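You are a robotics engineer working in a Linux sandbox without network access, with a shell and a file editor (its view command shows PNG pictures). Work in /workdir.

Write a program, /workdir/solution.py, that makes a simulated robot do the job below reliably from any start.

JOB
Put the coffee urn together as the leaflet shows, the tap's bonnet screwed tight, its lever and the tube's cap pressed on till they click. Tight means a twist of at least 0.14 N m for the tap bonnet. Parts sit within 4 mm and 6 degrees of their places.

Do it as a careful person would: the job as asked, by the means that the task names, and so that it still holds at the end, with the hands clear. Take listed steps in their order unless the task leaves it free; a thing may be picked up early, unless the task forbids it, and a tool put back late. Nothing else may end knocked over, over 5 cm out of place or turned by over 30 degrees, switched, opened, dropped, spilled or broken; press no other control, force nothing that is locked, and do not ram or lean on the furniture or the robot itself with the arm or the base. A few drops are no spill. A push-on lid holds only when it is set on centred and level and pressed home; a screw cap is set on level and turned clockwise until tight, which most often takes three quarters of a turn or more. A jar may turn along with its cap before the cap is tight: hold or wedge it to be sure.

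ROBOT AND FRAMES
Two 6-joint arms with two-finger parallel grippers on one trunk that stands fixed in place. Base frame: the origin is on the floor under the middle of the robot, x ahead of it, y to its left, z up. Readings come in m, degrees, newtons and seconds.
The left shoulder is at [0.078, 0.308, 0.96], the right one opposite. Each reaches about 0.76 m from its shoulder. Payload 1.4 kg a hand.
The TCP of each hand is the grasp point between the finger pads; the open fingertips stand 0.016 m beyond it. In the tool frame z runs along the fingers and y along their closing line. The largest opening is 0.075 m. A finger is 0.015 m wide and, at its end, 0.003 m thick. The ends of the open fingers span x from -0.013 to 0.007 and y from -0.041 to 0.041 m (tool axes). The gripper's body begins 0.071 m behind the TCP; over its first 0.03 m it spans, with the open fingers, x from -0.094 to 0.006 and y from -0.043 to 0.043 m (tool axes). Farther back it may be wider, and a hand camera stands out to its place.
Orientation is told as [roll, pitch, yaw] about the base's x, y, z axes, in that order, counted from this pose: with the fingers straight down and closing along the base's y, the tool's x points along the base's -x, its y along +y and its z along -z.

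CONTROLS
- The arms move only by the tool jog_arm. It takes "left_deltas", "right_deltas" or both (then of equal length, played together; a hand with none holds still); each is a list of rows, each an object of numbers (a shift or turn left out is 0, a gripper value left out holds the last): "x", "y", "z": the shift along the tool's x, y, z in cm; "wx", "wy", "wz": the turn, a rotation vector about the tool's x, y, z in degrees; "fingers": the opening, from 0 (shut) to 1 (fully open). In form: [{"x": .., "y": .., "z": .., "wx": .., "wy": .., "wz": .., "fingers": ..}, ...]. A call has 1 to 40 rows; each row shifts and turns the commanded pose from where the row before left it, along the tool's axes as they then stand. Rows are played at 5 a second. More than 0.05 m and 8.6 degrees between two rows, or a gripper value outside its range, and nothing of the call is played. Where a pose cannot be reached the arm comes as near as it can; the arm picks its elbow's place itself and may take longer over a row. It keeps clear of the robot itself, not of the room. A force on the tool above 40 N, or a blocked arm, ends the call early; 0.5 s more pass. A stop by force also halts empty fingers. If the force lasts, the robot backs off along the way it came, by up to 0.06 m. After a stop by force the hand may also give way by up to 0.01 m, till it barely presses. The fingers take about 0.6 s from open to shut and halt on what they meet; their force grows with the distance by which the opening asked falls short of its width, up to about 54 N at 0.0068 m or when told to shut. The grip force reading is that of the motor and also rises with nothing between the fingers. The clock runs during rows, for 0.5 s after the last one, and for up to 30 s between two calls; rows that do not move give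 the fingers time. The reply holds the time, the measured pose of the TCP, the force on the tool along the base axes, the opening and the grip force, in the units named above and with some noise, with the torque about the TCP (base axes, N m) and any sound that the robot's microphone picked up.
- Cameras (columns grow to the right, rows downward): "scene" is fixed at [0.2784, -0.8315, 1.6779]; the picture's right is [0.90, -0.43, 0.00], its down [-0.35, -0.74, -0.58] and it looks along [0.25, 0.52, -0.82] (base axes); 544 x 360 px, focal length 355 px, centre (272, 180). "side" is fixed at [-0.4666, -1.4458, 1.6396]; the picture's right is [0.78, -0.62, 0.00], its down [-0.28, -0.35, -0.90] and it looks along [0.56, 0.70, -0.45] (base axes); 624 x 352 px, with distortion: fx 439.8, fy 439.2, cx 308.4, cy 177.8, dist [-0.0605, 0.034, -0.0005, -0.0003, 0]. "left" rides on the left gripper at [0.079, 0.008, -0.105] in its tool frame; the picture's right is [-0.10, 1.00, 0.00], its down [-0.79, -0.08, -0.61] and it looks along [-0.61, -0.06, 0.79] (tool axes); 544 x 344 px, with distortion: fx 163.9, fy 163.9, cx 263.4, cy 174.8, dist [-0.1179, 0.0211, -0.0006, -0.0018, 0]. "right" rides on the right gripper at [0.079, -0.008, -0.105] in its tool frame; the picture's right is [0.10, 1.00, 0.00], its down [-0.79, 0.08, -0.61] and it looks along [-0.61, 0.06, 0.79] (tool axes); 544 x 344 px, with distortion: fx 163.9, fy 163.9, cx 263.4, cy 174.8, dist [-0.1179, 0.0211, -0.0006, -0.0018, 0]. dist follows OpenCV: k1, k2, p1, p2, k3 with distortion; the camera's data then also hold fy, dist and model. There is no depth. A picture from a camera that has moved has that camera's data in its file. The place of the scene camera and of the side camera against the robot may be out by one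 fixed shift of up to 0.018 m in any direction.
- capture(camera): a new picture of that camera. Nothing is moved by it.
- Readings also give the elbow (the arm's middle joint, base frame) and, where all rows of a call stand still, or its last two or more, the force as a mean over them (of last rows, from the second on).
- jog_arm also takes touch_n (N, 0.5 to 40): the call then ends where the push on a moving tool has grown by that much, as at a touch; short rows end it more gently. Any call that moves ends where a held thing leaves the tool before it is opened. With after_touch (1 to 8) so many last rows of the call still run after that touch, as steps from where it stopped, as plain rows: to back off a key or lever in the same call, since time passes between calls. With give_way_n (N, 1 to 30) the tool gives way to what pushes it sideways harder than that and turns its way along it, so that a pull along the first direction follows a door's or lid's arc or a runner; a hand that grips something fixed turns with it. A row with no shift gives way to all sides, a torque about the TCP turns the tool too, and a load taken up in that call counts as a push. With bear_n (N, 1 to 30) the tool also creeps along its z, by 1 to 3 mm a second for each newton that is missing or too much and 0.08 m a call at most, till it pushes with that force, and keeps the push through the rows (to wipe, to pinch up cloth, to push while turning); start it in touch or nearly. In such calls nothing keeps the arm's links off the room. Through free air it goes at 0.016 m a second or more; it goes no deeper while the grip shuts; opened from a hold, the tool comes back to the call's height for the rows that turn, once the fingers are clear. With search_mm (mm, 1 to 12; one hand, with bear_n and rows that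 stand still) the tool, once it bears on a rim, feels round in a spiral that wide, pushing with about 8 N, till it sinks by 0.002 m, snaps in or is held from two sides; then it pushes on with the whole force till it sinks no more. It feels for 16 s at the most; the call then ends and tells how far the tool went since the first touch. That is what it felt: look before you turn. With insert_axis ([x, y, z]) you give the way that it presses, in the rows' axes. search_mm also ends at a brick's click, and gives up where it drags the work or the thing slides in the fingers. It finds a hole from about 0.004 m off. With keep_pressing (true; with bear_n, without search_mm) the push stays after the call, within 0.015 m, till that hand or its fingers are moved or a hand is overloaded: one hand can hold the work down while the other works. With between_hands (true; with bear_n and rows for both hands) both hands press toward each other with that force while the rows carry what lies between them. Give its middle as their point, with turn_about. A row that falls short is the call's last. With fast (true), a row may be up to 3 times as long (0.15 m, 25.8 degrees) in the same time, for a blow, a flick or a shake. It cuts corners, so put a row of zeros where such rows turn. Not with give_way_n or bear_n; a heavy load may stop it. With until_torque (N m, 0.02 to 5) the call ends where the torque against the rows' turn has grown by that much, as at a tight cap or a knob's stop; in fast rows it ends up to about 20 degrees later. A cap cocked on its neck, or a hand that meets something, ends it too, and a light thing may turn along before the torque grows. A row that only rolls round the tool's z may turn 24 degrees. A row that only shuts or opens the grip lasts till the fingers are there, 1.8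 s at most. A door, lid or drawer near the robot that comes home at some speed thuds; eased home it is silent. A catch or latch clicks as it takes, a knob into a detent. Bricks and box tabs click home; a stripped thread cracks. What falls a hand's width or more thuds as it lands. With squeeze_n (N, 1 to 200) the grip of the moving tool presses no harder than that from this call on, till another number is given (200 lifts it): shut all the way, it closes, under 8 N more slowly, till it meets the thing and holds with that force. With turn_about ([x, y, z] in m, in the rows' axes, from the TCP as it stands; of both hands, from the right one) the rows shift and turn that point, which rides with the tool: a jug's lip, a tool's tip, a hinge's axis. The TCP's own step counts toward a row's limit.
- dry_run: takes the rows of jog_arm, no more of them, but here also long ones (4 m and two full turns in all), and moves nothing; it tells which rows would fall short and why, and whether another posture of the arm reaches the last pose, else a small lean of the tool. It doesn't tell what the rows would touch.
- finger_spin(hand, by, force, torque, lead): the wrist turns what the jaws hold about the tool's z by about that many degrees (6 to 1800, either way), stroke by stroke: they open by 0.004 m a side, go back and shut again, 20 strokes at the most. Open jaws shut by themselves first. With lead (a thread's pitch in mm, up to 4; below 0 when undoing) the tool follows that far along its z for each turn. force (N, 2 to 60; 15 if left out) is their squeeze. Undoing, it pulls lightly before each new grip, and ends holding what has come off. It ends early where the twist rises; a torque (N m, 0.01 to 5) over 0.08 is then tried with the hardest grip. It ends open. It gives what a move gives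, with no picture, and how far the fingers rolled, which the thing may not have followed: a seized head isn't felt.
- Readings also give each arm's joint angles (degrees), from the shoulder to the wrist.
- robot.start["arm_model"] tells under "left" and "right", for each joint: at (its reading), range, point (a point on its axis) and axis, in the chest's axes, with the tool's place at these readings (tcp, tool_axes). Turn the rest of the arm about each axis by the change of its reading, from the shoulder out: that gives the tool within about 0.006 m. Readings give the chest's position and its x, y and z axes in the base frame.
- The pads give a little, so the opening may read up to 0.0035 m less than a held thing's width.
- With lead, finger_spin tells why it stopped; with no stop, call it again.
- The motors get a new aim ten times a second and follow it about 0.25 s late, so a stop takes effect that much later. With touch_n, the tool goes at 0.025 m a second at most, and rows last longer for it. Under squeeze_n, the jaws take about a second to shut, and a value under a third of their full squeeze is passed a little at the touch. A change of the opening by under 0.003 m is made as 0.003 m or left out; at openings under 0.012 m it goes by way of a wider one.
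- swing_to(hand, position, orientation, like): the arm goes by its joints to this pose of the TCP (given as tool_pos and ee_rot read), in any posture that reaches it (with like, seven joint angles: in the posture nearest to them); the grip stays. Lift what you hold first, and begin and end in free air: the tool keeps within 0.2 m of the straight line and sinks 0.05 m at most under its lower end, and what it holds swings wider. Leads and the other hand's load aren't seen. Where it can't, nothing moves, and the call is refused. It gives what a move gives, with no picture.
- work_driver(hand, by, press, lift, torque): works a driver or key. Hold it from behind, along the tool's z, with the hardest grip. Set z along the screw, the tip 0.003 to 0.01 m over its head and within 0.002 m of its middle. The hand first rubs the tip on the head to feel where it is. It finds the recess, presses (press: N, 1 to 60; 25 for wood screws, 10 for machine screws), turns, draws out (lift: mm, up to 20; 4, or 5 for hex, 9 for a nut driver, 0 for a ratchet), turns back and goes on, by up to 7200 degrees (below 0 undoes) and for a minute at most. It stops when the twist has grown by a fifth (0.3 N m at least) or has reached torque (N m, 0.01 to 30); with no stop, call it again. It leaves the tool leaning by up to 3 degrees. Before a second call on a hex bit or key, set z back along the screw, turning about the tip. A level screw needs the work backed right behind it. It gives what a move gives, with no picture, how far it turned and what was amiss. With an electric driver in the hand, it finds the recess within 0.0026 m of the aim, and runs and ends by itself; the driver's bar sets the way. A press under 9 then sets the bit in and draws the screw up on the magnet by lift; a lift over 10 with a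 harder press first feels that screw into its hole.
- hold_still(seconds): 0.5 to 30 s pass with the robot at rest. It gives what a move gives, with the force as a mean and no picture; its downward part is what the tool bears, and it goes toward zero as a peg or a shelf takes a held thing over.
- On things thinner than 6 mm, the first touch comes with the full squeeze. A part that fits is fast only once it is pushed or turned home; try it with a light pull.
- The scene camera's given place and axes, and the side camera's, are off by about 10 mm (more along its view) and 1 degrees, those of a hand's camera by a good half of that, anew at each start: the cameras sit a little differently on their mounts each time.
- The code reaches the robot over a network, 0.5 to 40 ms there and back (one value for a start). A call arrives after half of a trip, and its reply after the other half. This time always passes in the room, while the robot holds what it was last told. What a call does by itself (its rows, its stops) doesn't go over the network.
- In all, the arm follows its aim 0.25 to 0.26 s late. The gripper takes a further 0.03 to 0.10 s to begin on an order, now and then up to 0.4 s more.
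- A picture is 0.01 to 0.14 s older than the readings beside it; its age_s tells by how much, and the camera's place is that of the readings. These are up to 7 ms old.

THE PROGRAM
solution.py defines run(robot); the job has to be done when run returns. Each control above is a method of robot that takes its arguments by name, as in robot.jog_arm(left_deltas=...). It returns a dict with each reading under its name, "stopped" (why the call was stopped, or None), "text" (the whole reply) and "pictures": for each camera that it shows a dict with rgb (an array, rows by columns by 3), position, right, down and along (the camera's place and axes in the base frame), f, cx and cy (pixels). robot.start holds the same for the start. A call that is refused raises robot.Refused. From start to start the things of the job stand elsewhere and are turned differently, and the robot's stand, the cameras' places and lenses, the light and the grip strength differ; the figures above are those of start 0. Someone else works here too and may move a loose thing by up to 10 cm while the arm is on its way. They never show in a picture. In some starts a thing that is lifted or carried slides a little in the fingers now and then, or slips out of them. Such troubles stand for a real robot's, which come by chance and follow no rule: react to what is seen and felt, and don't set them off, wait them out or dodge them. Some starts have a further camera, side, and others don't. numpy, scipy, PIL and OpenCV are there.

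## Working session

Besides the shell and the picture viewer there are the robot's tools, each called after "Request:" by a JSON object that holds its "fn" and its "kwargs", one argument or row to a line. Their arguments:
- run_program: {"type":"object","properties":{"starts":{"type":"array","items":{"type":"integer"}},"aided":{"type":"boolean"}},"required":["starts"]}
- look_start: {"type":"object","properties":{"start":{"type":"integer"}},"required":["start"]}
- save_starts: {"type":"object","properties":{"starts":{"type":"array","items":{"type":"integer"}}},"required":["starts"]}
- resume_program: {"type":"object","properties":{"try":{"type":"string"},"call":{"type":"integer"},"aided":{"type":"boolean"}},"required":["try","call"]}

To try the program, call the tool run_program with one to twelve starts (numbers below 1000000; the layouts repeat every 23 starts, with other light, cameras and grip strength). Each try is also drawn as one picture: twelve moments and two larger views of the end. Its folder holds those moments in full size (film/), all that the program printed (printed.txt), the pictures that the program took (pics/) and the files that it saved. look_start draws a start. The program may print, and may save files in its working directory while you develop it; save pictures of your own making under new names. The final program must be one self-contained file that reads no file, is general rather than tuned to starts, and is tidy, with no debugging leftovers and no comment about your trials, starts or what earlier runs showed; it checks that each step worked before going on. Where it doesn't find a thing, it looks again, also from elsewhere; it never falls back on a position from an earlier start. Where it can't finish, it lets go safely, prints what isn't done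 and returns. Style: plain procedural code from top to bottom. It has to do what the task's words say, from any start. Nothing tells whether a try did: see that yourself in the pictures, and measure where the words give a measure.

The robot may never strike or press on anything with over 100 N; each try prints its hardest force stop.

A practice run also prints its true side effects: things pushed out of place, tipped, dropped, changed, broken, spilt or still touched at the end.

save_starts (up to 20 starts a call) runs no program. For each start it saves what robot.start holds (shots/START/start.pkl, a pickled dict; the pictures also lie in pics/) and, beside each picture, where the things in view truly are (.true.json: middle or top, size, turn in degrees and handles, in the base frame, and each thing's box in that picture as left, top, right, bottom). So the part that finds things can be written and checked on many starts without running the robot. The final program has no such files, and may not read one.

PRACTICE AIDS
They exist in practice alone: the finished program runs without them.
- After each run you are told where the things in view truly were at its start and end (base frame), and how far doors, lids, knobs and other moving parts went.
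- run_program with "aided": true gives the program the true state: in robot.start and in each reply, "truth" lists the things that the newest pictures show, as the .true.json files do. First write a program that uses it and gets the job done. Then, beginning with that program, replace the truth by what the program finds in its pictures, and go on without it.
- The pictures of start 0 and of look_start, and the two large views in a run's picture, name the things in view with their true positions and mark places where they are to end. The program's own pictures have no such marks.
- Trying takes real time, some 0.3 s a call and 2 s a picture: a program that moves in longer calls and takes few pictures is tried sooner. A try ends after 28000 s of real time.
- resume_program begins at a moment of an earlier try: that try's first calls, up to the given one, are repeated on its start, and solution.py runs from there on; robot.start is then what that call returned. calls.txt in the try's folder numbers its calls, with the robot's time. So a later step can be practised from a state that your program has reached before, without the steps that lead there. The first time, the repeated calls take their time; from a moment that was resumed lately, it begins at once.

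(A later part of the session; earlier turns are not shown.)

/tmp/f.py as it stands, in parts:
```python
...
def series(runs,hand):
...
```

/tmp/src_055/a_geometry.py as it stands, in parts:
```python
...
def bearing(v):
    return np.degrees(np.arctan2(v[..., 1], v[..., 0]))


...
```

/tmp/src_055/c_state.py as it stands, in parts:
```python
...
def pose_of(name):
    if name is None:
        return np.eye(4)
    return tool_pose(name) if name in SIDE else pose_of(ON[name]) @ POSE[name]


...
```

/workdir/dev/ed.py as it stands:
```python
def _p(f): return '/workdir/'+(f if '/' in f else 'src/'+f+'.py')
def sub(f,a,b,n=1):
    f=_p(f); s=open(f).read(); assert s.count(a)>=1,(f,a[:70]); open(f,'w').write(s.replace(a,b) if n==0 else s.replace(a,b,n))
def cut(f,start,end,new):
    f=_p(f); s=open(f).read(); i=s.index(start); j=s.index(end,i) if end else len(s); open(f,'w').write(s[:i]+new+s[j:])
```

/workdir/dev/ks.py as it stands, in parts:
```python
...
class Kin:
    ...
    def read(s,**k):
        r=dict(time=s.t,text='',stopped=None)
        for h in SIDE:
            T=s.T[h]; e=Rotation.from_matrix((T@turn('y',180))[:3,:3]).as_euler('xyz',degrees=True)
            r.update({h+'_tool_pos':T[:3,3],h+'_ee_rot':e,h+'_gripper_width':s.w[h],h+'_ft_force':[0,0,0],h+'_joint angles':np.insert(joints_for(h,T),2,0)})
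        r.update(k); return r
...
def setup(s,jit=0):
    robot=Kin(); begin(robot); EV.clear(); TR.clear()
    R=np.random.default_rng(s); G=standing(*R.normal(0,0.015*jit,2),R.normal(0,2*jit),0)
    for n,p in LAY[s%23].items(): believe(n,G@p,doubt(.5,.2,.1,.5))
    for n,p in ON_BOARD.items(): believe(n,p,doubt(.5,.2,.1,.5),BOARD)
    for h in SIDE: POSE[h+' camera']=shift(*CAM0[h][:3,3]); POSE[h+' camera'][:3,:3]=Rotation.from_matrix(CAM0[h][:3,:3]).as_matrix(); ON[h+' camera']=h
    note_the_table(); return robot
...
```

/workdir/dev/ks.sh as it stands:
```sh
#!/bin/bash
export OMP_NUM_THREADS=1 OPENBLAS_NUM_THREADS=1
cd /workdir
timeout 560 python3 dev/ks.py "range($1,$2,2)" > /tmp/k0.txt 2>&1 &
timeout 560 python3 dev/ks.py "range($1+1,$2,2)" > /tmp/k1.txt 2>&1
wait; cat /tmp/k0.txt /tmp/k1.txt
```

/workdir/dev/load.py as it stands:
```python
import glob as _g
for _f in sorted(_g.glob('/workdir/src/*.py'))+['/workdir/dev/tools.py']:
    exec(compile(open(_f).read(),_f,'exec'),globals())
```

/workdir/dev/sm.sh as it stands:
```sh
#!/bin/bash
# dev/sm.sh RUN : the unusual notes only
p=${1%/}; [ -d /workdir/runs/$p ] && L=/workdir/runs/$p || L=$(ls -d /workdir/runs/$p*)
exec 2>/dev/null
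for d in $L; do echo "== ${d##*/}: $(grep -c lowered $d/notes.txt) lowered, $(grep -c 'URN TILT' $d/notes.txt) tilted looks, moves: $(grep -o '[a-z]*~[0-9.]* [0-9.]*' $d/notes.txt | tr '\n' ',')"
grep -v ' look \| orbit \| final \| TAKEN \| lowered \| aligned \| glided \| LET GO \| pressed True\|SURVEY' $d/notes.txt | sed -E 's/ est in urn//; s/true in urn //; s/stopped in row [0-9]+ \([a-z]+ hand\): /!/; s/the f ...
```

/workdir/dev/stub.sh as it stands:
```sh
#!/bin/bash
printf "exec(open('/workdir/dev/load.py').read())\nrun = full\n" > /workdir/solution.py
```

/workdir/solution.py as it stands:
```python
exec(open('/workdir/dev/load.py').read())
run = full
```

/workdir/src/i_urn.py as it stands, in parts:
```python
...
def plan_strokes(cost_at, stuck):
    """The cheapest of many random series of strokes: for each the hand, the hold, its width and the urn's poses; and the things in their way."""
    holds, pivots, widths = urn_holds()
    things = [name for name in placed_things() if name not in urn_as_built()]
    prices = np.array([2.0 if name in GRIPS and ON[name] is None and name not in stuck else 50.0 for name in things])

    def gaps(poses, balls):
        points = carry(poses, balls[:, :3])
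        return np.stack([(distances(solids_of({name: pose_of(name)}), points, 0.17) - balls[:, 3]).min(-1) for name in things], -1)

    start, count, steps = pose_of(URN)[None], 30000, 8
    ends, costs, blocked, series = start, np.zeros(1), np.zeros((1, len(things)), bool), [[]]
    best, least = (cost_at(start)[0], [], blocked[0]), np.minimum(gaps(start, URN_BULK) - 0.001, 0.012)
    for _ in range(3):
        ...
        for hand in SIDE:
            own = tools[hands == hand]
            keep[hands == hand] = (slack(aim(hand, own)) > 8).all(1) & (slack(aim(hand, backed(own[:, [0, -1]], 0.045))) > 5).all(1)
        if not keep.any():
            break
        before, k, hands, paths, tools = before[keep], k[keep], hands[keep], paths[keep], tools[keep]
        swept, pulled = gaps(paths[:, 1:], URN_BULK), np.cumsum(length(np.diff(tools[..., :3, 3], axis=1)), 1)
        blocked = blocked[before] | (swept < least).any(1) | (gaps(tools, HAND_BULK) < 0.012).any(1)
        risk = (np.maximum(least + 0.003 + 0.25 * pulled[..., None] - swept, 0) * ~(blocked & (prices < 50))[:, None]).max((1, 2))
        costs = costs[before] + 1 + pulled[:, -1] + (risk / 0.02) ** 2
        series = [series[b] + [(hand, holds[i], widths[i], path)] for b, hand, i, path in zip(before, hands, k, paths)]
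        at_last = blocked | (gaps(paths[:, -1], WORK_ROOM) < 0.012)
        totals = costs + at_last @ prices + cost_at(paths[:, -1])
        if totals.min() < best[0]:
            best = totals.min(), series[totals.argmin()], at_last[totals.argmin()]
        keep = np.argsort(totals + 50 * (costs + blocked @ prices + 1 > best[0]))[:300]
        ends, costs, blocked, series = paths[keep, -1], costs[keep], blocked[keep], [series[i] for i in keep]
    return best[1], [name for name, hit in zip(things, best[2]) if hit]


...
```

```bash
cd /workdir && cat > /tmp/l27.py <<'EOF'
import sys
args=sys.argv[1:]; __name__='x'
exec(open('/workdir/dev/ks.py').read())
_ps=plan_strokes
def plan_strokes(cost_at,stuck):
    r=_ps(cost_at,stuck); print('plan cost now %.1f'%cost_at(pose_of(URN)[None])[0],'stuck',stuck,[(h,round(w,3),np.round(p[-1][:2,3],2),round(bearing(p[-1][:,0]))) for h,_,w,p in r[0]],r[1],flush=True); N.append(1)
    if len(N)>int(args[1]): raise SystemExit
    return r
_sa=set_aside
def set_aside(*a,**k):
    r=_sa(*a,**k); print('  set aside',a,r,POSE[a[0]][:2,3]); return r
N=[]
for s in eval(args[0]):
    begin=_begin; robot=setup(s,s>=23); begin=lambda r:None
    print({n:tuple(np.round(pose_of(n)[:2,3],2).tolist()) for n in SEARCH if n in POSE}, bearing(POSE[URN][:,0]))
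    run(robot)
EOF
timeout 300 python3 /tmp/l27.py "[27]" 14 2>&1 | cut -c1-330
```

```text
{'coffee urn': (0.61, 0.18), 'spreader plate': (0.62, -0.3), 'urn lid': (0.61, 0.44), 'coffee basket': (0.63, -0.07), 'leaflet': (0.81, -0.19), 'tap parts board': (0.41, 0.34), 'pump stem': (0.45, -0.17), 'tube cap': (0.5, -0.02), 'tap bonnet': (0.43, 0.56)} 7.929762260281833
plan cost now 310.4 stuck [] [(np.str_('right'), np.float64(0.012), array([0.54, 0.01]), -35), (np.str_('right'), np.float64(0.012), array([0.5 , 0.03]), -76), (np.str_('right'), np.float64(0.012), array([0.45, 0.09]), -137)] ['tube cap', 'coffee basket']
  set aside ('tube cap',) True [ 0.5  -0.24]
plan cost now 312.4 stuck [] [(np.str_('left'), np.float64(0.012), array([0.51, 0.06]), -64), (np.str_('right'), np.float64(0.012), array([0.51, 0.1 ]), -111), (np.str_('right'), np.float64(0.031), array([0.47, 0.08]), -141)] ['coffee basket']
  set aside ('coffee basket',) False [ 0.6338 -0.0677]
plan cost now 312.4 stuck ['coffee basket'] [(np.str_('left'), np.float64(0.012), array([0.57, 0.17]), 50), (np.str_('right'), np.float64(0.012), array([0.56, 0.16]), 66), (np.str_('left'), np.float64(0.012), array([0.55, 0.14]), 89)] ['tap parts board']
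plan cost now 312.4 stuck ['coffee basket', 'tap parts board'] [(np.str_('left'), np.float64(0.012), array([0.56, 0.16]), 59), (np.str_('left'), np.float64(0.012), array([0.53, 0.13]), 98)] ['tap parts board']
plan cost now 312.4 stuck ['coffee basket', 'tap parts board', 'tap parts board'] [(np.str_('left'), np.float64(0.012), array([0.58, 0.16]), 47), (np.str_('right'), np.float64(0.012), array([0.52, 0.14]), 91)] ['tap parts board']
plan cost now 312.4 stuck ['coffee basket', 'tap parts board', 'tap parts board', 'tap parts board'] [(np.str_('left'), np.float64(0.012), array([0.58, 0.16]), 46), (np.str_('right'), np.float64(0.012), array([0.54, 0.13]), 95)] ['tap parts board']
plan cost now 312.4 stuck ['coffee basket', 'tap parts board', 'tap parts board', 'tap parts board', 'tap parts board'] [(np.str_('left'), np.float64(0.012), array([0.58, 0.16]), 46), (np.str_('left'), np.float64(0.012), array([0.56, 0.14]), 78)] ['tap parts board']
plan cost now 312.4 stuck ['coffee basket', 'tap parts board', 'tap parts board', 'tap parts board', 'tap parts board', 'tap parts board'] [(np.str_('left'), np.float64(0.012), array([0.57, 0.15]), 61), (np.str_('left'), np.float64(0.012), array([0.56, 0.13]), 85)] ['tap parts board']
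plan cost now 312.4 stuck ['coffee basket', 'tap parts board', 'tap parts board', 'tap parts board', 'tap parts board', 'tap parts board', 'tap parts board'] [(np.str_('right'), np.float64(0.012), array([0.63, 0.14]), 29), (np.str_('left'), np.float64(0.012), array([0.59, 0.12]), 69)] []
plan cost now 250.2 stuck ['coffee basket', 'tap parts board', 'tap parts board', 'tap parts board', 'tap parts board', 'tap parts board', 'tap parts board'] [(np.str_('left'), np.float64(0.012), array([0.6 , 0.12]), 60), (np.str_('left'), np.float64(0.012), array([0.56, 0.12]), 80)] []
plan cost now 56.0 stuck ['coffee basket', 'tap parts board', 'tap parts board', 'tap parts board', 'tap parts board', 'tap parts board', 'tap parts board'] [(np.str_('left'), np.float64(0.012), array([0.55, 0.11]), 87)] []
plan cost now 6.0 stuck ['coffee basket', 'tap parts board', 'tap parts board', 'tap parts board', 'tap parts board', 'tap parts board', 'tap parts board'] [(np.str_('left'), np.float64(0.012), array([0.5, 0.1]), 89)] []
The urn is put together.
```

```bash
cd /workdir && cat > /tmp/e4.py <<'EOF'
exec(open('/workdir/dev/ed.py').read())
sub('i_urn','''    prices = np.array([2.0 if name in GRIPS and ON[name] is None and name not in stuck else 50.0 for name in things])
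''','''    loose = np.array([name in GRIPS and ON[name] is None and name not in stuck for name in things])
    prices = np.where(loose, 2.0, 1000.0)
''')
sub('i_urn','~(blocked & (prices < 50))','~(blocked & loose)')
cut('i_urn','''        totals = costs + at_last''','''        ends, costs, blocked, series = paths''','''        spent, cramped = costs + blocked @ prices, (at_last & ~blocked) @ prices
        totals = spent + cramped + cost_at(paths[:, -1])
        if totals.min() < best[0]:
            best = totals.min(), series[totals.argmin()], at_last[totals.argmin()]
        keep = np.argsort(totals - np.maximum(cramped - 30, 0) + 50 * (spent + 1 > best[0]))[:300]
''')
EOF
python3 /tmp/e4.py; cat > dev/kl.sh <<'EOF'
#!/bin/bash
# kl.sh "list-a" "list-b": stand-in on two lists of seeds
export OMP_NUM_THREADS=1 OPENBLAS_NUM_THREADS=1
cd /workdir
timeout 560 python3 dev/ks.py "$1" > /tmp/k0.txt 2>&1 &
timeout 560 python3 dev/ks.py "$2" > /tmp/k1.txt 2>&1
wait; cat /tmp/k0.txt /tmp/k1.txt
EOF
chmod +x dev/kl.sh; dev/kl.sh "[27,27,27,4,50,73,96]" "[27,119,142,165,188,211,234]" | grep -v "put together" | sed 's/L:plun.*//' | cut -c1-330
```

```text
27 ok 615s sim 14s cpu R:bask40 (down 0.56 -0.14) L:cap25 (down 0.50 0.32) R:urn80 (handle 0.62 0.10 19) L:urn48 (handle 0.59 0.10 47) L:urn70 (handle 0.57 0.08 81) L:urn48 (handle 0.50 0.07 83) 
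27 ok 558s sim 11s cpu R:cap20 (down 0.50 -0.24) R:urn57 (handle 0.61 0.11 5) L:urn57 (handle 0.54 0.11 64) L:urn48 (handle 0.49 0.10 82) 
27 ok 596s sim 16s cpu R:cap20 (down 0.50 -0.24) R:stem20 (down 0.48 -0.18) R:urn69 (handle 0.63 0.13 20) L:urn28 (handle 0.61 0.12 52) L:urn28 (handle 0.56 0.11 85) R:urn62 (handle 0.50 0.10 87) 
4 ok 565s sim 12s cpu R:cap15 (down 0.50 -0.24) R:bask35 (down 0.64 -0.16) R:urn69 (handle 0.63 0.07 31) L:urn45 (handle 0.59 0.07 60) L:urn20 (handle 0.50 0.06 86) 
50 ok 539s sim 10s cpu R:bask40 (down 0.66 -0.16) R:cap10 (down 0.48 -0.26) R:urn69 (handle 0.61 0.07 35) R:urn80 (handle 0.50 0.05 88) 
73 ok 606s sim 15s cpu R:cap30 (down 0.38 0.14) L:cap35 (down 0.50 0.28) L:cap35 (down 0.38 -0.04) R:urn80 (handle 0.59 0.09 12) L:urn57 (handle 0.56 0.09 52) L:urn48 (handle 0.48 0.08 86) 
96 ok 564s sim 12s cpu R:cap15 (down 0.48 -0.22) R:bask30 (down 0.60 -0.16) R:urn80 (handle 0.63 0.09 30) L:urn48 (handle 0.60 0.07 64) R:urn62 (handle 0.49 0.06 86) 
27 ok 615s sim 13s cpu R:bask40 (down 0.56 -0.14) L:cap25 (down 0.50 0.32) R:urn80 (handle 0.62 0.10 19) L:urn48 (handle 0.59 0.10 47) L:urn70 (handle 0.57 0.08 81) L:urn48 (handle 0.50 0.07 83) 
119 ok 566s sim 13s cpu R:cap15 (down 0.50 -0.20) R:bask30 (down 0.62 -0.14) R:urn75 (handle 0.61 0.10 20) L:urn57 (handle 0.58 0.09 56) L:urn45 (handle 0.49 0.08 86) 
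142 ok 551s sim 12s cpu R:cap20 (down 0.52 -0.24) R:urn80 (handle 0.61 0.09 26) L:urn70 (handle 0.58 0.07 68) R:urn71 (handle 0.50 0.04 93) 
165 ok 587s sim 11s cpu R:cap35 (down 0.42 0.16) R:urn69 (handle 0.63 0.14 21) L:urn71 (handle 0.60 0.12 66) L:urn48 (handle 0.58 0.10 88) 
188 ok 589s sim 13s cpu R:cap20 (down 0.50 -0.28) R:urn80 (handle 0.63 0.09 15) L:urn69 (handle 0.60 0.09 40) R:urn62 (handle 0.52 0.06 92) L:urn75 (handle 0.49 0.07 84) 
211 ok 607s sim 16s cpu R:cap25 (down 0.50 -0.22) R:bask30 (down 0.62 -0.20) R:urn62 (handle 0.51 0.03 -40) R:urn45 (handle 0.49 0.07 -91) R:urn30 (tap 0.47 0.02 -109) R:urn44 (handle 0.49 0.04 -138) 
234 ok 532s sim 8s cpu R:urn69 (handle 0.62 0.11 26) L:urn57 (handle 0.58 0.11 56) R:urn69 (handle 0.49 0.10 87) 
```

```bash
cd /workdir && dev/ks.sh 0 46 2>&1 > /tmp/ks_all.txt; grep -c "put together" /tmp/ks_all.txt; grep -v "put together" /tmp/ks_all.txt | grep -v " ok " | sort | uniq -c | cut -c1-200; dev/stub.sh; rm -rf /tmp/src_058; cp -r src /tmp/src_058
```

```text
46
```

Request:
{"fn": "run_program", "kwargs": {
  "starts": [124,120,127,128,303,312,309,318,301,305],
  "aided": true
}}

```text
start 124: the program ran to its end; ended at 714 s after 503 calls; force stops 0; side effects: none; picture: runs/058_start124/film.png
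truly, at the start (base frame, m): coffee urn middle [0.644, -0.012, 0.87], turned -15.0 degrees; tap plunger middle [0.453, 0.37, 0.789], turned -110.0 degrees; tap spring middle [0.434, 0.318, 0.77], turned -110.0 degrees; sight tube middle [0.395, 0.21, 0.831], turned -110.0 degrees; pump stem middle [0.336, -0.242, 0.835], turned 37.0 degrees; coffee basket middle [0.648, -0.383, 0.775], turned -74.0 degrees; spreader plate middle [0.414, -0.503, 0.748], turned -67.0 degrees; urn lid middle [0.712, 0.324, 0.764], turned -103.0 degrees; tap bonnet middle [0.431, -0.114, 0.749], turned 150.0 degrees; tap lever middle [0.414, 0.263, 0.788], turned -110.0 degrees; tube cap middle [0.49, -0.232, 0.752], turned 117.0 degrees; tap parts board middle [0.424, 0.29, 0.756], turned -110.0 degrees
truly, at the end (base frame, m): coffee urn middle [0.487, 0.008, 0.87], turned -63.0 degrees; tap plunger middle [0.377, -0.048, 0.845], turned -163.0 degrees; sight tube middle [0.507, -0.094, 0.91], turned -143.0 degrees; pump stem middle [0.526, 0.027, 0.885], turned 51.0 degrees; coffee basket middle [0.526, 0.027, 0.937], turned -30.0 degrees; spreader plate middle [0.525, 0.027, 0.972], turned 0.0 degrees; urn lid middle [0.525, 0.028, 1.015], turned -136.0 degrees; tap bonnet middle [0.378, -0.048, 0.851], turned 17.0 degrees; tap lever middle [0.377, -0.048, 0.887], turned -62.0 degrees; tube cap middle [0.507, -0.094, 0.99], turned 113.0 degrees; tap parts board middle [0.424, 0.29, 0.756], turned -110.0 degrees
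The urn is put together.

start 120: the program ran to its end; ended at 786 s after 547 calls; force stops 0; side effects: none; picture: runs/058_start120/film.png
truly, at the start (base frame, m): coffee urn middle [0.665, 0.142, 0.87], turned 178.0 degrees; tap plunger middle [0.343, 0.416, 0.789], turned -86.0 degrees; tap spring middle [0.347, 0.361, 0.77], turned -86.0 degrees; sight tube middle [0.356, 0.247, 0.831], turned -86.0 degrees; pump stem middle [0.419, 0.14, 0.835], turned -131.0 degrees; coffee basket middle [0.597, -0.119, 0.775], turned 180.0 degrees; spreader plate middle [0.532, -0.34, 0.748], turned -81.0 degrees; urn lid middle [0.625, 0.467, 0.764], turned 94.0 degrees; tap bonnet middle [0.43, 0.252, 0.749], turned 78.0 degrees; tap lever middle [0.352, 0.303, 0.788], turned -86.0 degrees; tube cap middle [0.381, 0.0, 0.752], turned 27.0 degrees; tap parts board middle [0.349, 0.331, 0.756], turned -86.0 degrees
truly, at the end (base frame, m): coffee urn middle [0.526, 0.058, 0.87], turned -174.0 degrees; tap plunger middle [0.512, 0.181, 0.845], turned -123.0 degrees; sight tube middle [0.424, 0.076, 0.91], turned -103.0 degrees; pump stem middle [0.53, 0.016, 0.885], turned -74.0 degrees; coffee basket middle [0.529, 0.016, 0.937], turned 164.0 degrees; spreader plate middle [0.53, 0.016, 0.972], turned -44.0 degrees; urn lid middle [0.53, 0.017, 1.015], turned 51.0 degrees; tap bonnet middle [0.512, 0.18, 0.851], turned 70.0 degrees; tap lever middle [0.512, 0.181, 0.887], turned 8.0 degrees; tube cap middle [0.424, 0.076, 0.99], turned 54.0 degrees; tap parts board middle [0.349, 0.331, 0.756], turned -86.0 degrees
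Setback: the coffee urn is not where it was
The urn is put together.

start 127: the program ran to its end; ended at 800 s after 545 calls; force stops 0; side effects: none; picture: runs/058_start127/film.png
truly, at the start (base frame, m): coffee urn middle [0.709, 0.136, 0.87], turned -48.0 degrees; tap plunger middle [0.445, 0.339, 0.789], turned -82.0 degrees; tap spring middle [0.453, 0.285, 0.77], turned -82.0 degrees; sight tube middle [0.468, 0.171, 0.831], turned -82.0 degrees; pump stem middle [0.481, -0.019, 0.835], turned -73.0 degrees; coffee basket middle [0.693, -0.202, 0.775], turned -100.0 degrees; spreader plate middle [0.516, -0.301, 0.748], turned -161.0 degrees; urn lid middle [0.715, 0.537, 0.764], turned -178.0 degrees; tap bonnet middle [0.484, 0.498, 0.749], turned 107.0 degrees; tap lever middle [0.46, 0.227, 0.788], turned -82.0 degrees; tube cap middle [0.463, -0.148, 0.752], turned -161.0 degrees; tap parts board middle [0.457, 0.255, 0.756], turned -82.0 degrees
truly, at the end (base frame, m): coffee urn middle [0.522, -0.023, 0.87], turned -60.0 degrees; tap plunger middle [0.416, -0.084, 0.845], turned -141.0 degrees; sight tube middle [0.548, -0.123, 0.91], turned -100.0 degrees; pump stem middle [0.559, -0.002, 0.885], turned -83.0 degrees; coffee basket middle [0.559, -0.002, 0.937], turned -80.0 degrees; spreader plate middle [0.559, -0.002, 0.972], turned -131.0 degrees; urn lid middle [0.56, -0.001, 1.015], turned 131.0 degrees; tap bonnet middle [0.416, -0.084, 0.851], turned 16.0 degrees; tap lever middle [0.416, -0.084, 0.887], turned -60.0 degrees; tube cap middle [0.547, -0.123, 0.99], turned 121.0 degrees
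Setback: the pump stem is not where it was
The urn is put together.

start 128: the program ran to its end; ended at 686 s after 491 calls; force stops 0; side effects: none; picture: runs/058_start128/film.png
truly, at the start (base frame, m): coffee urn middle [0.56, 0.549, 0.87], turned 145.0 degrees; tap plunger middle [0.076, 0.565, 0.789], turned -51.0 degrees; tap spring middle [0.11, 0.522, 0.77], turned -51.0 degrees; sight tube middle [0.183, 0.433, 0.831], turned -51.0 degrees; pump stem middle [0.368, 0.362, 0.835], turned 57.0 degrees; coffee basket middle [0.51, 0.196, 0.775], turned 129.0 degrees; spreader plate middle [0.684, 0.025, 0.748], turned 2.0 degrees; urn lid middle [0.344, 0.779, 0.764], turned 51.0 degrees; tap bonnet middle [0.185, 0.558, 0.749], turned -162.0 degrees; tap lever middle [0.147, 0.477, 0.788], turned -51.0 degrees; tube cap middle [0.259, 0.484, 0.752], turned -171.0 degrees; tap parts board middle [0.129, 0.499, 0.756], turned -51.0 degrees
truly, at the end (base frame, m): coffee urn middle [0.514, 0.466, 0.87], turned -139.0 degrees; tap plunger middle [0.434, 0.559, 0.845], turned -109.0 degrees; sight tube middle [0.42, 0.423, 0.91], turned -140.0 degrees; pump stem middle [0.541, 0.434, 0.885], turned 48.0 degrees; coffee basket middle [0.541, 0.434, 0.937], turned 170.0 degrees; spreader plate middle [0.542, 0.435, 0.972], turned 63.0 degrees; urn lid middle [0.542, 0.433, 1.015], turned 12.0 degrees; tap bonnet middle [0.434, 0.559, 0.851], turned 101.0 degrees; tap lever middle [0.434, 0.56, 0.887], turned -140.0 degrees; tube cap middle [0.42, 0.423, 0.99], turned 110.0 degrees; tap parts board middle [0.129, 0.499, 0.756], turned -51.0 degrees
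The urn is put together.

start 303: the program ran to its end; ended at 1037 s after 750 calls; force stops 0; side effects: none; picture: runs/058_start303/film.png
truly, at the start (base frame, m): coffee urn middle [0.637, 0.149, 0.87], turned 96.0 degrees; tap plunger middle [0.397, 0.396, 0.789], turned -85.0 degrees; tap spring middle [0.401, 0.341, 0.77], turned -85.0 degrees; sight tube middle [0.411, 0.227, 0.831], turned -85.0 degrees; pump stem middle [0.427, -0.193, 0.835], turned -180.0 degrees; coffee basket middle [0.612, -0.1, 0.775], turned -98.0 degrees; spreader plate middle [0.588, -0.328, 0.748], turned 59.0 degrees; urn lid middle [0.604, 0.41, 0.764], turned -91.0 degrees; tap bonnet middle [0.425, 0.537, 0.749], turned -2.0 degrees; tap lever middle [0.406, 0.284, 0.788], turned -85.0 degrees; tube cap middle [0.475, -0.051, 0.752], turned 126.0 degrees; tap parts board middle [0.404, 0.312, 0.756], turned -85.0 degrees
truly, at the end (base frame, m): coffee urn middle [0.494, 0.064, 0.87], turned 160.0 degrees; tap plunger middle [0.537, 0.179, 0.845], turned -158.0 degrees; sight tube middle [0.411, 0.126, 0.91], turned -101.0 degrees; pump stem middle [0.479, 0.025, 0.885], turned -159.0 degrees; coffee basket middle [0.479, 0.025, 0.937], turned -111.0 degrees; spreader plate middle [0.479, 0.025, 0.972], turned 96.0 degrees; urn lid middle [0.479, 0.025, 1.015], turned -131.0 degrees; tap bonnet middle [0.537, 0.179, 0.851], turned -83.0 degrees; tap lever middle [0.537, 0.179, 0.887], turned -20.0 degrees; tube cap middle [0.411, 0.126, 0.99], turned 125.0 degrees; tap parts board middle [0.404, 0.312, 0.756], turned -85.0 degrees
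Setback: the right hand was stopped: stopped in row 4 (right hand): the held thing left the tool; the commanded pose is now the measured one
Setback: the coffee basket has slipped out of the right hand
Setback: the right arm was stopped: stopped in row 4 (right hand): the held thing left the tool; the commanded pose is now the measured one
Setback: the coffee basket has slipped out of the right hand
The urn is put together.

start 312: the program ran to its end; ended at 807 s after 544 calls; force stops 0; side effects: none; picture: runs/058_start312/film.png
truly, at the start (base frame, m): coffee urn middle [0.56, 0.549, 0.87], turned 145.0 degrees; tap plunger middle [0.076, 0.565, 0.789], turned -51.0 degrees; tap spring middle [0.11, 0.522, 0.77], turned -51.0 degrees; sight tube middle [0.183, 0.433, 0.831], turned -51.0 degrees; pump stem middle [0.368, 0.362, 0.835], turned 57.0 degrees; coffee basket middle [0.51, 0.196, 0.775], turned 129.0 degrees; spreader plate middle [0.684, 0.025, 0.748], turned 2.0 degrees; urn lid middle [0.344, 0.779, 0.764], turned 51.0 degrees; tap bonnet middle [0.185, 0.558, 0.749], turned -162.0 degrees; tap lever middle [0.147, 0.477, 0.788], turned -51.0 degrees; tube cap middle [0.259, 0.484, 0.752], turned -171.0 degrees; tap parts board middle [0.129, 0.499, 0.756], turned -51.0 degrees
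truly, at the end (base frame, m): coffee urn middle [0.503, 0.472, 0.87], turned -146.0 degrees; tap plunger middle [0.434, 0.573, 0.845], turned -126.0 degrees; sight tube middle [0.404, 0.44, 0.91], turned -17.0 degrees; pump stem middle [0.527, 0.437, 0.885], turned 70.0 degrees; coffee basket middle [0.527, 0.438, 0.937], turned 164.0 degrees; spreader plate middle [0.527, 0.438, 0.972], turned 63.0 degrees; urn lid middle [0.526, 0.437, 1.015], turned 15.0 degrees; tap bonnet middle [0.434, 0.574, 0.851], turned 106.0 degrees; tap lever middle [0.434, 0.573, 0.887], turned -147.0 degrees; tube cap middle [0.405, 0.44, 0.99], turned 113.0 degrees; tap parts board middle [0.129, 0.499, 0.756], turned -51.0 degrees
Setback: the left hand was stopped: stopped in row 4 (left hand): the held thing left the tool; the commanded pose is now the measured one
Setback: the spreader plate has slipped out of the left hand
The urn is put together.

start 309: the program ran to its end; ended at 852 s after 612 calls; force stops 0; side effects: none; picture: runs/058_start309/film.png
truly, at the start (base frame, m): coffee urn middle [0.662, -0.1, 0.87], turned -94.0 degrees; tap plunger middle [0.461, 0.192, 0.789], turned -90.0 degrees; tap spring middle [0.461, 0.137, 0.77], turned -90.0 degrees; sight tube middle [0.462, 0.022, 0.831], turned -90.0 degrees; pump stem middle [0.394, -0.271, 0.835], turned 127.0 degrees; coffee basket middle [0.571, -0.327, 0.775], turned 2.0 degrees; spreader plate middle [0.496, -0.535, 0.748], turned 176.0 degrees; urn lid middle [0.723, 0.232, 0.764], turned -112.0 degrees; tap bonnet middle [0.492, 0.301, 0.749], turned -42.0 degrees; tap lever middle [0.462, 0.079, 0.788], turned -90.0 degrees; tube cap middle [0.41, -0.129, 0.752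], turned -64.0 degrees; tap parts board middle [0.462, 0.107, 0.756], turned -90.0 degrees
truly, at the end (base frame, m): coffee urn middle [0.44, -0.141, 0.87], turned -94.0 degrees; tap plunger middle [0.318, -0.133, 0.845], turned -107.0 degrees; tap spring middle [0.318, -0.133, 0.844], turned -111.0 degrees; sight tube middle [0.404, -0.238, 0.91], turned -64.0 degrees; pump stem middle [0.481, -0.143, 0.885], turned 71.0 degrees; coffee basket middle [0.482, -0.143, 0.937], turned 8.0 degrees; spreader plate middle [0.482, -0.143, 0.972], turned -138.0 degrees; urn lid middle [0.482, -0.143, 1.015], turned -155.0 degrees; tap bonnet middle [0.318, -0.133, 0.851], turned -138.0 degrees; tap lever middle [0.318, -0.133, 0.887], turned -92.0 degrees; tube cap middle [0.405, -0.238, 0.99], turned -77.0 degrees
Setback: the right arm has no room where it is to go
Setback: the left arm has no room where it is to go
The urn is put together.

start 318: the program ran to its end; ended at 1091 s after 699 calls; force stops 0; side effects: none; picture: runs/058_start318/film.png
truly, at the start (base frame, m): coffee urn middle [0.765, 0.002, 0.87], turned -176.0 degrees; tap plunger middle [0.475, 0.34, 0.789], turned -97.0 degrees; tap spring middle [0.468, 0.286, 0.77], turned -97.0 degrees; sight tube middle [0.453, 0.172, 0.831], turned -97.0 degrees; pump stem middle [0.521, -0.102, 0.835], turned 3.0 degrees; coffee basket middle [0.749, -0.237, 0.775], turned 179.0 degrees; spreader plate middle [0.543, -0.531, 0.748], turned 61.0 degrees; urn lid middle [0.676, 0.377, 0.764], turned -72.0 degrees; tap bonnet middle [0.489, 0.07, 0.749], turned -41.0 degrees; tap lever middle [0.461, 0.228, 0.788], turned -97.0 degrees; tube cap middle [0.443, -0.187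, 0.752], turned -153.0 degrees; tap parts board middle [0.464, 0.256, 0.756], turned -97.0 degrees
truly, at the end (base frame, m): coffee urn middle [0.522, -0.001, 0.87], turned -176.0 degrees; tap plunger middle [0.513, 0.121, 0.845], turned -115.0 degrees; sight tube middle [0.421, 0.021, 0.911], turned -105.0 degrees; pump stem middle [0.62, -0.154, 0.757], turned -34.0 degrees; coffee basket middle [0.749, -0.237, 0.775], turned 179.0 degrees; spreader plate middle [0.543, -0.531, 0.748], turned 61.0 degrees; urn lid middle [0.676, 0.377, 0.764], turned -72.0 degrees; tap bonnet middle [0.513, 0.122, 0.851], turned 14.0 degrees; tap lever middle [0.513, 0.121, 0.887], turned 4.0 degrees; tube cap middle [0.421, 0.021, 0.99], turned -129.0 degrees
Setback: the coffee urn is not where it was
Setback: the right arm was stopped: stopped in row 6 (right hand): the held thing left the tool; the commanded pose is now the measured one
Setback: the pump stem has slipped out of the right hand
Setback: the pump stem cannot be taken so that it goes in
Setback: the pump stem cannot be taken so that it goes in
Setback: the pump stem cannot be taken so that it goes in
Setback: the pump stem cannot be taken so that it goes in
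Setback: the pump stem cannot be taken so that it goes in
Setback: the pump stem cannot be taken so that it goes in
Not done: the urn still lacks the pump stem, coffee basket, spreader plate, urn lid.

start 301: the program ran to its end; ended at 812 s after 552 calls; force stops 0; side effects: none; picture: runs/058_start301/film.png
truly, at the start (base frame, m): coffee urn middle [0.633, 0.112, 0.87], turned -84.0 degrees; tap plunger middle [0.434, 0.339, 0.789], turned -99.0 degrees; tap spring middle [0.425, 0.284, 0.77], turned -99.0 degrees; sight tube middle [0.407, 0.171, 0.831], turned -99.0 degrees; pump stem middle [0.41, -0.375, 0.835], turned -125.0 degrees; coffee basket middle [0.612, -0.175, 0.775], turned -85.0 degrees; spreader plate middle [0.56, -0.378, 0.748], turned -108.0 degrees; urn lid middle [0.678, 0.407, 0.764], turned -78.0 degrees; tap bonnet middle [0.451, 0.44, 0.749], turned 171.0 degrees; tap lever middle [0.416, 0.227, 0.788], turned -99.0 degrees; tube cap middle [0.429, 0.0, 0.752], turned 105.0 degrees; tap parts board middle [0.421, 0.255, 0.756], turned -99.0 degrees
truly, at the end (base frame, m): coffee urn middle [0.502, 0.003, 0.87], turned -48.0 degrees; tap plunger middle [0.411, -0.079, 0.845], turned -148.0 degrees; sight tube middle [0.548, -0.089, 0.91], turned -118.0 degrees; pump stem middle [0.533, 0.032, 0.885], turned -87.0 degrees; coffee basket middle [0.533, 0.032, 0.937], turned -67.0 degrees; spreader plate middle [0.533, 0.033, 0.972], turned -69.0 degrees; urn lid middle [0.534, 0.031, 1.015], turned -121.0 degrees; tap bonnet middle [0.411, -0.078, 0.851], turned 111.0 degrees; tap lever middle [0.411, -0.079, 0.887], turned -49.0 degrees; tube cap middle [0.547, -0.09, 0.99], turned 88.0 degrees
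Setback: the left arm was stopped: stopped in row 9 (left hand): the held thing left the tool; the commanded pose is now the measured one
Setback: the urn lid has slipped out of the left hand
The urn is put together.

start 305: the program ran to its end; ended at 830 s after 613 calls; force stops 0; side effects: none; picture: runs/058_start305/film.png
truly, at the start (base frame, m): coffee urn middle [0.701, -0.04, 0.87], turned -166.0 degrees; tap plunger middle [0.44, 0.278, 0.789], turned -99.0 degrees; tap spring middle [0.432, 0.223, 0.77], turned -99.0 degrees; sight tube middle [0.414, 0.11, 0.831], turned -99.0 degrees; pump stem middle [0.447, -0.232, 0.835], turned -171.0 degrees; coffee basket middle [0.626, -0.325, 0.775], turned -179.0 degrees; spreader plate middle [0.467, -0.529, 0.748], turned 26.0 degrees; urn lid middle [0.666, 0.293, 0.764], turned -86.0 degrees; tap bonnet middle [0.475, -0.133, 0.749], turned -70.0 degrees; tap lever middle [0.423, 0.166, 0.788], turned -99.0 degrees; tube cap middle [0.418, -0.043, 0.752], turned 118.0 degrees; tap parts board middle [0.427, 0.194, 0.756], turned -99.0 degrees
truly, at the end (base frame, m): coffee urn middle [0.546, -0.005, 0.87], turned -161.0 degrees; tap plunger middle [0.507, 0.111, 0.845], turned -122.0 degrees; sight tube middle [0.442, -0.01, 0.91], turned -112.0 degrees; pump stem middle [0.559, -0.045, 0.885], turned -153.0 degrees; coffee basket middle [0.559, -0.044, 0.937], turned -130.0 degrees; spreader plate middle [0.559, -0.045, 0.972], turned 84.0 degrees; urn lid middle [0.558, -0.044, 1.015], turned -128.0 degrees; tap bonnet middle [0.506, 0.111, 0.851], turned -32.0 degrees; tap lever middle [0.507, 0.111, 0.887], turned 15.0 degrees; tube cap middle [0.443, -0.01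, 0.99], turned 126.0 degrees
The urn is put together.
```

```bash
cd /workdir && W=230 dev/sm.sh 058_start318 2>&1 | tail -22 | cut -c1-260; ls runs/058_start318/ck* | tail -5; grep -n TROUBLE runs/058_start309/notes.txt runs/058_start127/notes.txt runs/058_start303/notes.txt | cut -c1-330
```

```text
179 305s FIND urn [0.553 -0.055] -> (([0.548 , -0.060, 0.740]), 81) true (([0.547, -0.058, 0.74 ]), 81, 0)
179 305s HAULED left 0.012 planned [0.543 -0.059] 83 urn est [0.548 -0.060] 81 true [0.547 -0.058] 81 tilt 0
578 795s SEATED False [246. -49.2 0.2] stem [-245.8 8.2 0.8] tilt 0.2 | [-245.8 7.1] z [0. 190.] tilt 0 yaw 172
590 810s TROUBLE the right arm was stopped: !the held thing left the tool; the commanded pose is now the measured one ['put_in', 'travel'] ['F [1.2, 0.7, 0.1] w 27.8 stopped in row 6 (right hand): the held thing left ', 'F [-0.3, 
592 812s TROUBLE the stem has slipped out of the right hand ['check_hold'] ['F [0.6, 0.5, 0.2] w 27.8 ', 'F [1.3, -1.0, -1.2] w 25.9 '] [('stem', [0.62, -0.154, 0.757], 97, -34.0)]
622 867s RECOVER stem False others ['0.47(0.557 -0.183 0.809 t62 b-136)', '0.46(0.539 -0.205 0.824 t36 b160)', '0.41(0.559 -0.173 0.815 t56 b-150)'] true ([0.62, -0.154, 0.757], 97, -34.0) 48s
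648 929s RECOVER stem True 0.80(0.620 -0.157 0.757 t97 b63) others ['0.82(0.619 -0.157 0.757 t97 b63)', '0.81(0.621 -0.159 0.757 t97 b63)', '0.81(0.619 -0.159 0.757 t97 b63)'] true ([0.62, -0.154, 0.757], 97, -34.0) 47s
648 929s SEATED False [157.9 -20.8 96.9] stem [-176.1 -57.2 29.2] tilt 96.9 | [-84.1 -86.8] z [-34. 67.] tilt 97 yaw 155
685 990s FIND urn [0.52 -0.065] -> (([0.525 , -0.043, 0.74 ]), 93) true (([0.524, -0.042, 0.74 ]), 94, 0)
685 990s HAULED right 0.012 planned [0.518 -0.058] 85 urn est [0.525 -0.043] 93 true [0.524 -0.042] 94 tilt 0
685 990s TROUBLE the stem cannot be taken so that it goes in ['fetch'] ['F [-0.7, -0.3, -1.4] w 13.8 ', 'F [-0.5, 0.7, -1.6] w 13.8 '] []
689 1009s SEATED False [179. -21.3 96.9] stem [-200.3 -39.5 28.7] tilt 96.9 | [-117.6 -87.1] z [-34. 67.] tilt 97 yaw 142
689 1009s TROUBLE the stem cannot be taken so that it goes in ['fetch'] ['F [0.7, -0.4, 0.8] w 13.8 ', 'F [1.2, -0.7, 0.8] w 13.8 '] []
691 1009s SEATED False [179.2 -21.3 96.9] stem [-200.5 -39.5 28.7] tilt 96.9 | [-117.6 -87.1] z [-34. 67.] tilt 97 yaw 142
691 1009s TROUBLE the stem cannot be taken so that it goes in ['fetch'] ['F [0.7, -0.4, 0.8] w 13.8 ', 'F [1.2, -0.7, 0.8] w 13.8 '] []
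693 1009s SEATED False [179.4 -21.3 96.9] stem [-200.6 -39.6 28.7] tilt 96.9 | [-117.6 -87.1] z [-34. 67.] tilt 97 yaw 142
693 1009s TROUBLE the stem cannot be taken so that it goes in ['fetch'] ['F [0.7, -0.4, 0.8] w 13.8 ', 'F [1.2, -0.7, 0.8] w 13.8 '] []
695 1009s SEATED False [179.5 -21.3 96.9] stem [-200.7 -39.7 28.7] tilt 96.9 | [-117.6 -87.1] z [-34. 67.] tilt 97 yaw 142
695 1009s TROUBLE the stem cannot be taken so that it goes in ['fetch'] ['F [0.7, -0.4, 0.8] w 13.8 ', 'F [1.2, -0.7, 0.8] w 13.8 '] []
697 1009s SEATED False [179.6 -21.3 96.9] stem [-200.7 -39.8 28.7] tilt 96.9 | [-117.6 -87.1] z [-34. 67.] tilt 97 yaw 142
697 1009s TROUBLE the stem cannot be taken so that it goes in ['fetch'] ['F [0.7, -0.4, 0.8] w 13.8 ', 'F [1.2, -0.7, 0.8] w 13.8 '] []
699 1091s END ['stem', 'basket', 'spreader plate', 'urn lid'] real 2577
runs/058_start318/ck0689.pkl
runs/058_start318/ck0691.pkl
runs/058_start318/ck0693.pkl
runs/058_start318/ck0695.pkl
runs/058_start318/ck0697.pkl
runs/058_start309/notes.txt:24:115 208s TROUBLE the right arm has no room where it is to go ['bring_urn_near', 'move_urn', 'haul', 'approach', 'travel'] ['F [0.4, 0.0, 0.7] w 13.7  ', 'F [0.1, 1.0, 0.2] w 46.8  '] []
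runs/058_start309/notes.txt:27:121 220s TROUBLE the left arm has no room where it is to go ['bring_urn_near', 'move_urn', 'haul', 'approach', 'travel'] ['F [0.9, -0.1, 0.6] w 46.4  ', 'F [-0.5, 0.6, -0.9] w 46.8  '] []
runs/058_start127/notes.txt:12:40 86s TROUBLE the pump stem is not where it was ['bring_urn_near', 'move_urn', 'set_aside', 'set_down', 'expect', 'lose'] ['F [-0.3, -0.9, -0.3] w 14.5  ', 'F [1.2, -0.1, 0.1] w 25.7  '] [('pump stem', [0.664, -0.376, 0.835], 0, -123.0)]
runs/058_start303/notes.txt:233:583 816s TROUBLE the right hand was stopped: stopped in row 4 (right hand): the held thing left the tool; the commanded pose is now the measured one ['fetch', 'take', 'glide'] ['F [0.5, 0.2, 0.9] w 27.8 stopped in row 4 (right hand): the held thing left ', 'F [1.6, 1.1, 1.2] w 0.0 stopped in row 4
runs/058_start303/notes.txt:235:585 818s TROUBLE the coffee basket has slipped out of the right hand ['check_hold'] ['F [0.1, 0.3, 1.6] w 27.8  ', 'F [2.1, -0.1, 0.0] w 34.0  '] [('coffee basket', [0.631, -0.165, 0.775], 0, -96.0)]
runs/058_start303/notes.txt:244:617 869s TROUBLE the right arm was stopped: stopped in row 4 (right hand): the held thing left the tool; the commanded pose is now the measured one ['put_in', 'travel'] ['F [-0.5, -0.5, -0.4] w 13.8 stopped in row 4 (right hand): the held thing left ', 'F [-0.3, -0.4, -1.7] w 0.0 stopped in row 4 
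runs/058_start303/notes.txt:246:619 871s TROUBLE the coffee basket has slipped out of the right hand ['check_hold'] ['F [0.8, 0.6, 0.4] w 13.8  ', 'F [2.4, 0.5, -1.0] w 34.0  '] [('coffee basket', [0.626, -0.169, 0.775], 0, -96.0)]
```

View /workdir/runs/058_start318/film.png

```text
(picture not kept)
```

```bash
cd /workdir && for d in runs/0[3-5]*; do if [ -f $d/printed.txt ] && grep -q "left the tool" $d/printed.txt; then echo "$(basename $d): $(grep -A1 'left the tool' $d/printed.txt | grep -o 'the [a-z ]* has slipped' | sed 's/the //; s/ has slipped//' | tr '\n' ',') $(tail -1 $d/printed.txt | cut -c1-30)"; fi; done; cat src/b_shapes.py | grep -n "STEM\|GLASS" | cut -c1-220; grep -n "GRIPS\[" src/*.py | cut -c1-170
```

```text
032_start1: pump stem, Trouble: the pump stem has sli
032_start6: pump stem,pump stem, Trouble: the urn lid is not wh
044_start11: tube cap, Not done: the urn still lacks 
044_start22: spreader plate, Not done: the urn still lacks 
044_start6: spreader plate,spreader plate, The urn is put together.
047_start16: urn lid, The urn is put together.
047_start18: coffee basket, The urn is put together.
047_start9: spreader plate, The urn is put together.
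048_start16: tube cap, The urn is put together.
048_start26: pump stem, The urn is put together.
048_start31: sight tube, The urn is put together.
048_start5: spreader plate, The urn is put together.
049_start103: spreader plate, The urn is put together.
050_start31: sight tube, The urn is put together.
052_start31: pump stem, left ['pump stem']
054_start107: spreader plate, The urn is put together.
055_start122: coffee basket, The urn is put together.
055_start126: pump stem,urn lid,urn lid, The urn is put together.
056_start125: spreader plate, The urn is put together.
058_start301: urn lid, The urn is put together.
058_start303: coffee basket,coffee basket, The urn is put together.
058_start312: spreader plate, The urn is put together.
058_start318: pump stem, Not done: the urn still lacks 
32:GLASS, CAP, STEM, BASKET, SPREADER, LID = "sight tube", "tube cap", "pump stem", "coffee basket", "spreader plate", "urn lid"
34:WIDE, INNER = (BASKET, SPREADER, LID), (STEM, BASKET, SPREADER, LID)
51:    GLASS: [tube(6, 0, 175, sides=BLUE, top=BLUE)],
54:    STEM: [tube(27.4, 0, 10.2, lip=STEEL), tube(4.9, 10.2, 190, sides=STEEL, top=STEEL), tube(13, 110, 112.6, lip=STEEL)],
60:UP_CLOSE = {GLASS: [tube(6, 0, 175, **all_round(BLUE))] + [tube(6, z - 1, z + 1, band=RED) for z in np.linspace(44, 131.8, 5)],
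64:ON_BOARD = {PLUNGER: shift(-0.085, 0, 0.022), SPRING: shift(-0.03, 0, 0.022), LEVER: standing(0.028, 0, 90, 0.022), GLASS: shift(0.085, 0, 0.004)}
src/f_survey.py:273:    to_thing = adjoint(inverse(POSE[name]) @ shift(z=GRIPS[name][2] / 1000))
src/g_handle.py:13:    height, _, beyond, _ = GRIPS[name]
src/g_handle.py:26:    return GRIPS[name][1] / 1000 + 0.016
src/g_handle.py:79:    HELD[hand], height = name, GRIPS[name][0] / 1000
src/g_handle.py:90:    return abs(1000 * opening(hand) - GRIPS[HELD[hand]][1] + 1) < 4
src/g_handle.py:106:    set_fingers(hand, 0, squeeze_n=GRIPS[name][3])
src/h_put.py:20:    return ease(hand, np.stack([low, high, backed(low, 0.045)], -3), room({name: None}), GRIPS[name][1] / 1000 + 0.012)
src/h_put.py:159:    gone = gone and not sight(hand, name, (pose_of(name) @ shift(z=GRIPS[name][0] / 1000))[:3, 3], angles(hand), ABSENT)
```

```bash
cd /workdir && cat dev/at.py | cut -c1-200; ls dev; sed -n 220,260p dev/tools.py | cut -c1-240
```

```text
import os; os.environ['KIN']='1'
exec(open('/workdir/dev/load.py').read())
_D={}
def at(run,n):
    "the beliefs as they were at the picture of call n"
    if run not in _D: _D.clear(); _D[run]=pickle.load(open(f'/workdir/runs/{run}/data.pkl','rb'))
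    d=_D[run]; begin(Fake(d['start'])); ck=[int(f[-8:-4]) for f in sorted(glob.glob(f'/workdir/runs/{run}/ck*.pkl'))]; restore(run,([c for c in ck if c<=n] or ck)[-1])
    s=[s for s in d['shots'] if s['n']<=n][-1]
    for store,k in ((POSE,'pose'),(ON,'on'),(BENT,'bent'),(HELD,'held'),(TRUTH,'truth')): store.clear(); store.update(s[k])
    for h in SIDE: NOW.pop(h,None)
    take_readings(s['read']); return s
def parts_of_ease(hand,tools,solids,width):
    q=aim(hand,tools); balls=hand_balls(width); far=length(balls[:,:3])>0.045+width/4
    return 'joints %.0f(%d) body %s tips %s'%(slack(q).min(),np.nan_to_num(np.minimum(q-LOW,HIGH-q)).min(0).argmin(),np.round(1000*clearance(hand,q,solids,balls[far]),1),np.round(1000*clearance(hand,q
import json
def pic(run,tag,w):
    "a picture saved by a run without a log, read with the present beliefs"
    S=list(_D.values())[0]['start']; NOW['reading']=dict(S); h=tag.split('_')[1]; M=inverse(read_tool(h))@camera_place(S['pictures'][h])
    p=json.load(open(f'/workdir/runs/{run}/pics/{tag}.json')); p['rgb']=cv2.imread(f'/workdir/runs/{run}/pics/{tag}.png')[...,::-1]
    set_angles(h,joints_for(h,camera_place(p)@inverse(M))); set_angles(OTHER[h],station(OTHER[h],45)); NOW['reading'][h+'_gripper_width']=w; return prepare(h,p)
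__pycache__
at.py
ba.py
build.sh
cam.py
dbg.py
dv.py
ed.py
em.py
fing.py
hv.py
ih.py
intr.py
kin.py
kl.py
kl.sh
km.py
kmr.py
kmv.py
ks.py
ks.sh
lay.py
layouts.pkl
lg.py
load.py
load0.py
lows.py
lows2.py
ly.py
mk_lay.py
mont.py
moves.py
nomodel.py
nt.sh
plot.py
pv.py
rc.py
rp.py
sba.pkl
sba.py
sba2.py
shapes.py
shots.py
shp.py
shp2.py
slips.py
sm.sh
st.py
stub.sh
sv.py
sv2.py
sv3.py
t1.py
t10.py
t2.py
t3.py
t4.py
t5.py
t6.py
t7.py
t8.py
t9.py
tl.py
tools.py
vis.py
zoom.py
        left = [n for n in todo if ON.get(n) != URN]
        if left and NOW['setbacks'] >= limit:
            note('GIVEN UP', left[0]); todo.remove(left[0]); NOW['setbacks'] = 0
            if left[0] in ASTRAY: ASTRAY.discard(left[0]); POSE.pop(left[0]); ON.pop(left[0])
            return left[1:]
        return left
    def put_in(hand):
        name = HELD[hand]
        if name not in drops: return real(hand)
        drops.remove(name); spin = HEADINGS[ease_by_spin(hand).argmax()]; park(OTHER[hand], 45)
        path = route(hand, angles(hand), aim(hand, over_seat(name, spin, SEATS[name][1] + 20)), room(arm=OTHER[hand]), tool_balls(hand), 0.02)
        q = np.concatenate([between(a, b, 0.5) for a, b in zip([angles(hand)] + path, path)]); q = q[:max(2, int(len(q) * R.uniform(*share)))]
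        global jog
        real_jog = jog
        def jog(h, rows, **k):
            rows[max(0, len(rows) - 5)]['fingers'] = (opening(hand) + 0.006) / OPEN; return real_jog(h, rows, **k)
        follow(hand, list(q[1::4]) + [q[-1]], 0.7); at = pose_of(name)[:3, 3]; jog = real_jog
        jog(hand, [{}] * 5); shot('scene')
        note('DROPPED', name, at, name in TRUTH and (TRUTH[name]['centre'], TRUTH[name].get('tilt')))
        raise Trouble('dropped on purpose')
    full(robot)

def only(parts, limit=6):
    "go on with these parts alone"
    def main():
        global parts_left
        def parts_left(): return [n for n in parts if ON.get(n) != URN]
        while parts_left() and NOW['setbacks'] < limit:
            NOW['setbacks'] = 0 if attempt(next_step) else NOW['setbacks'] + 1
        print('left', parts_left())
    return main
```

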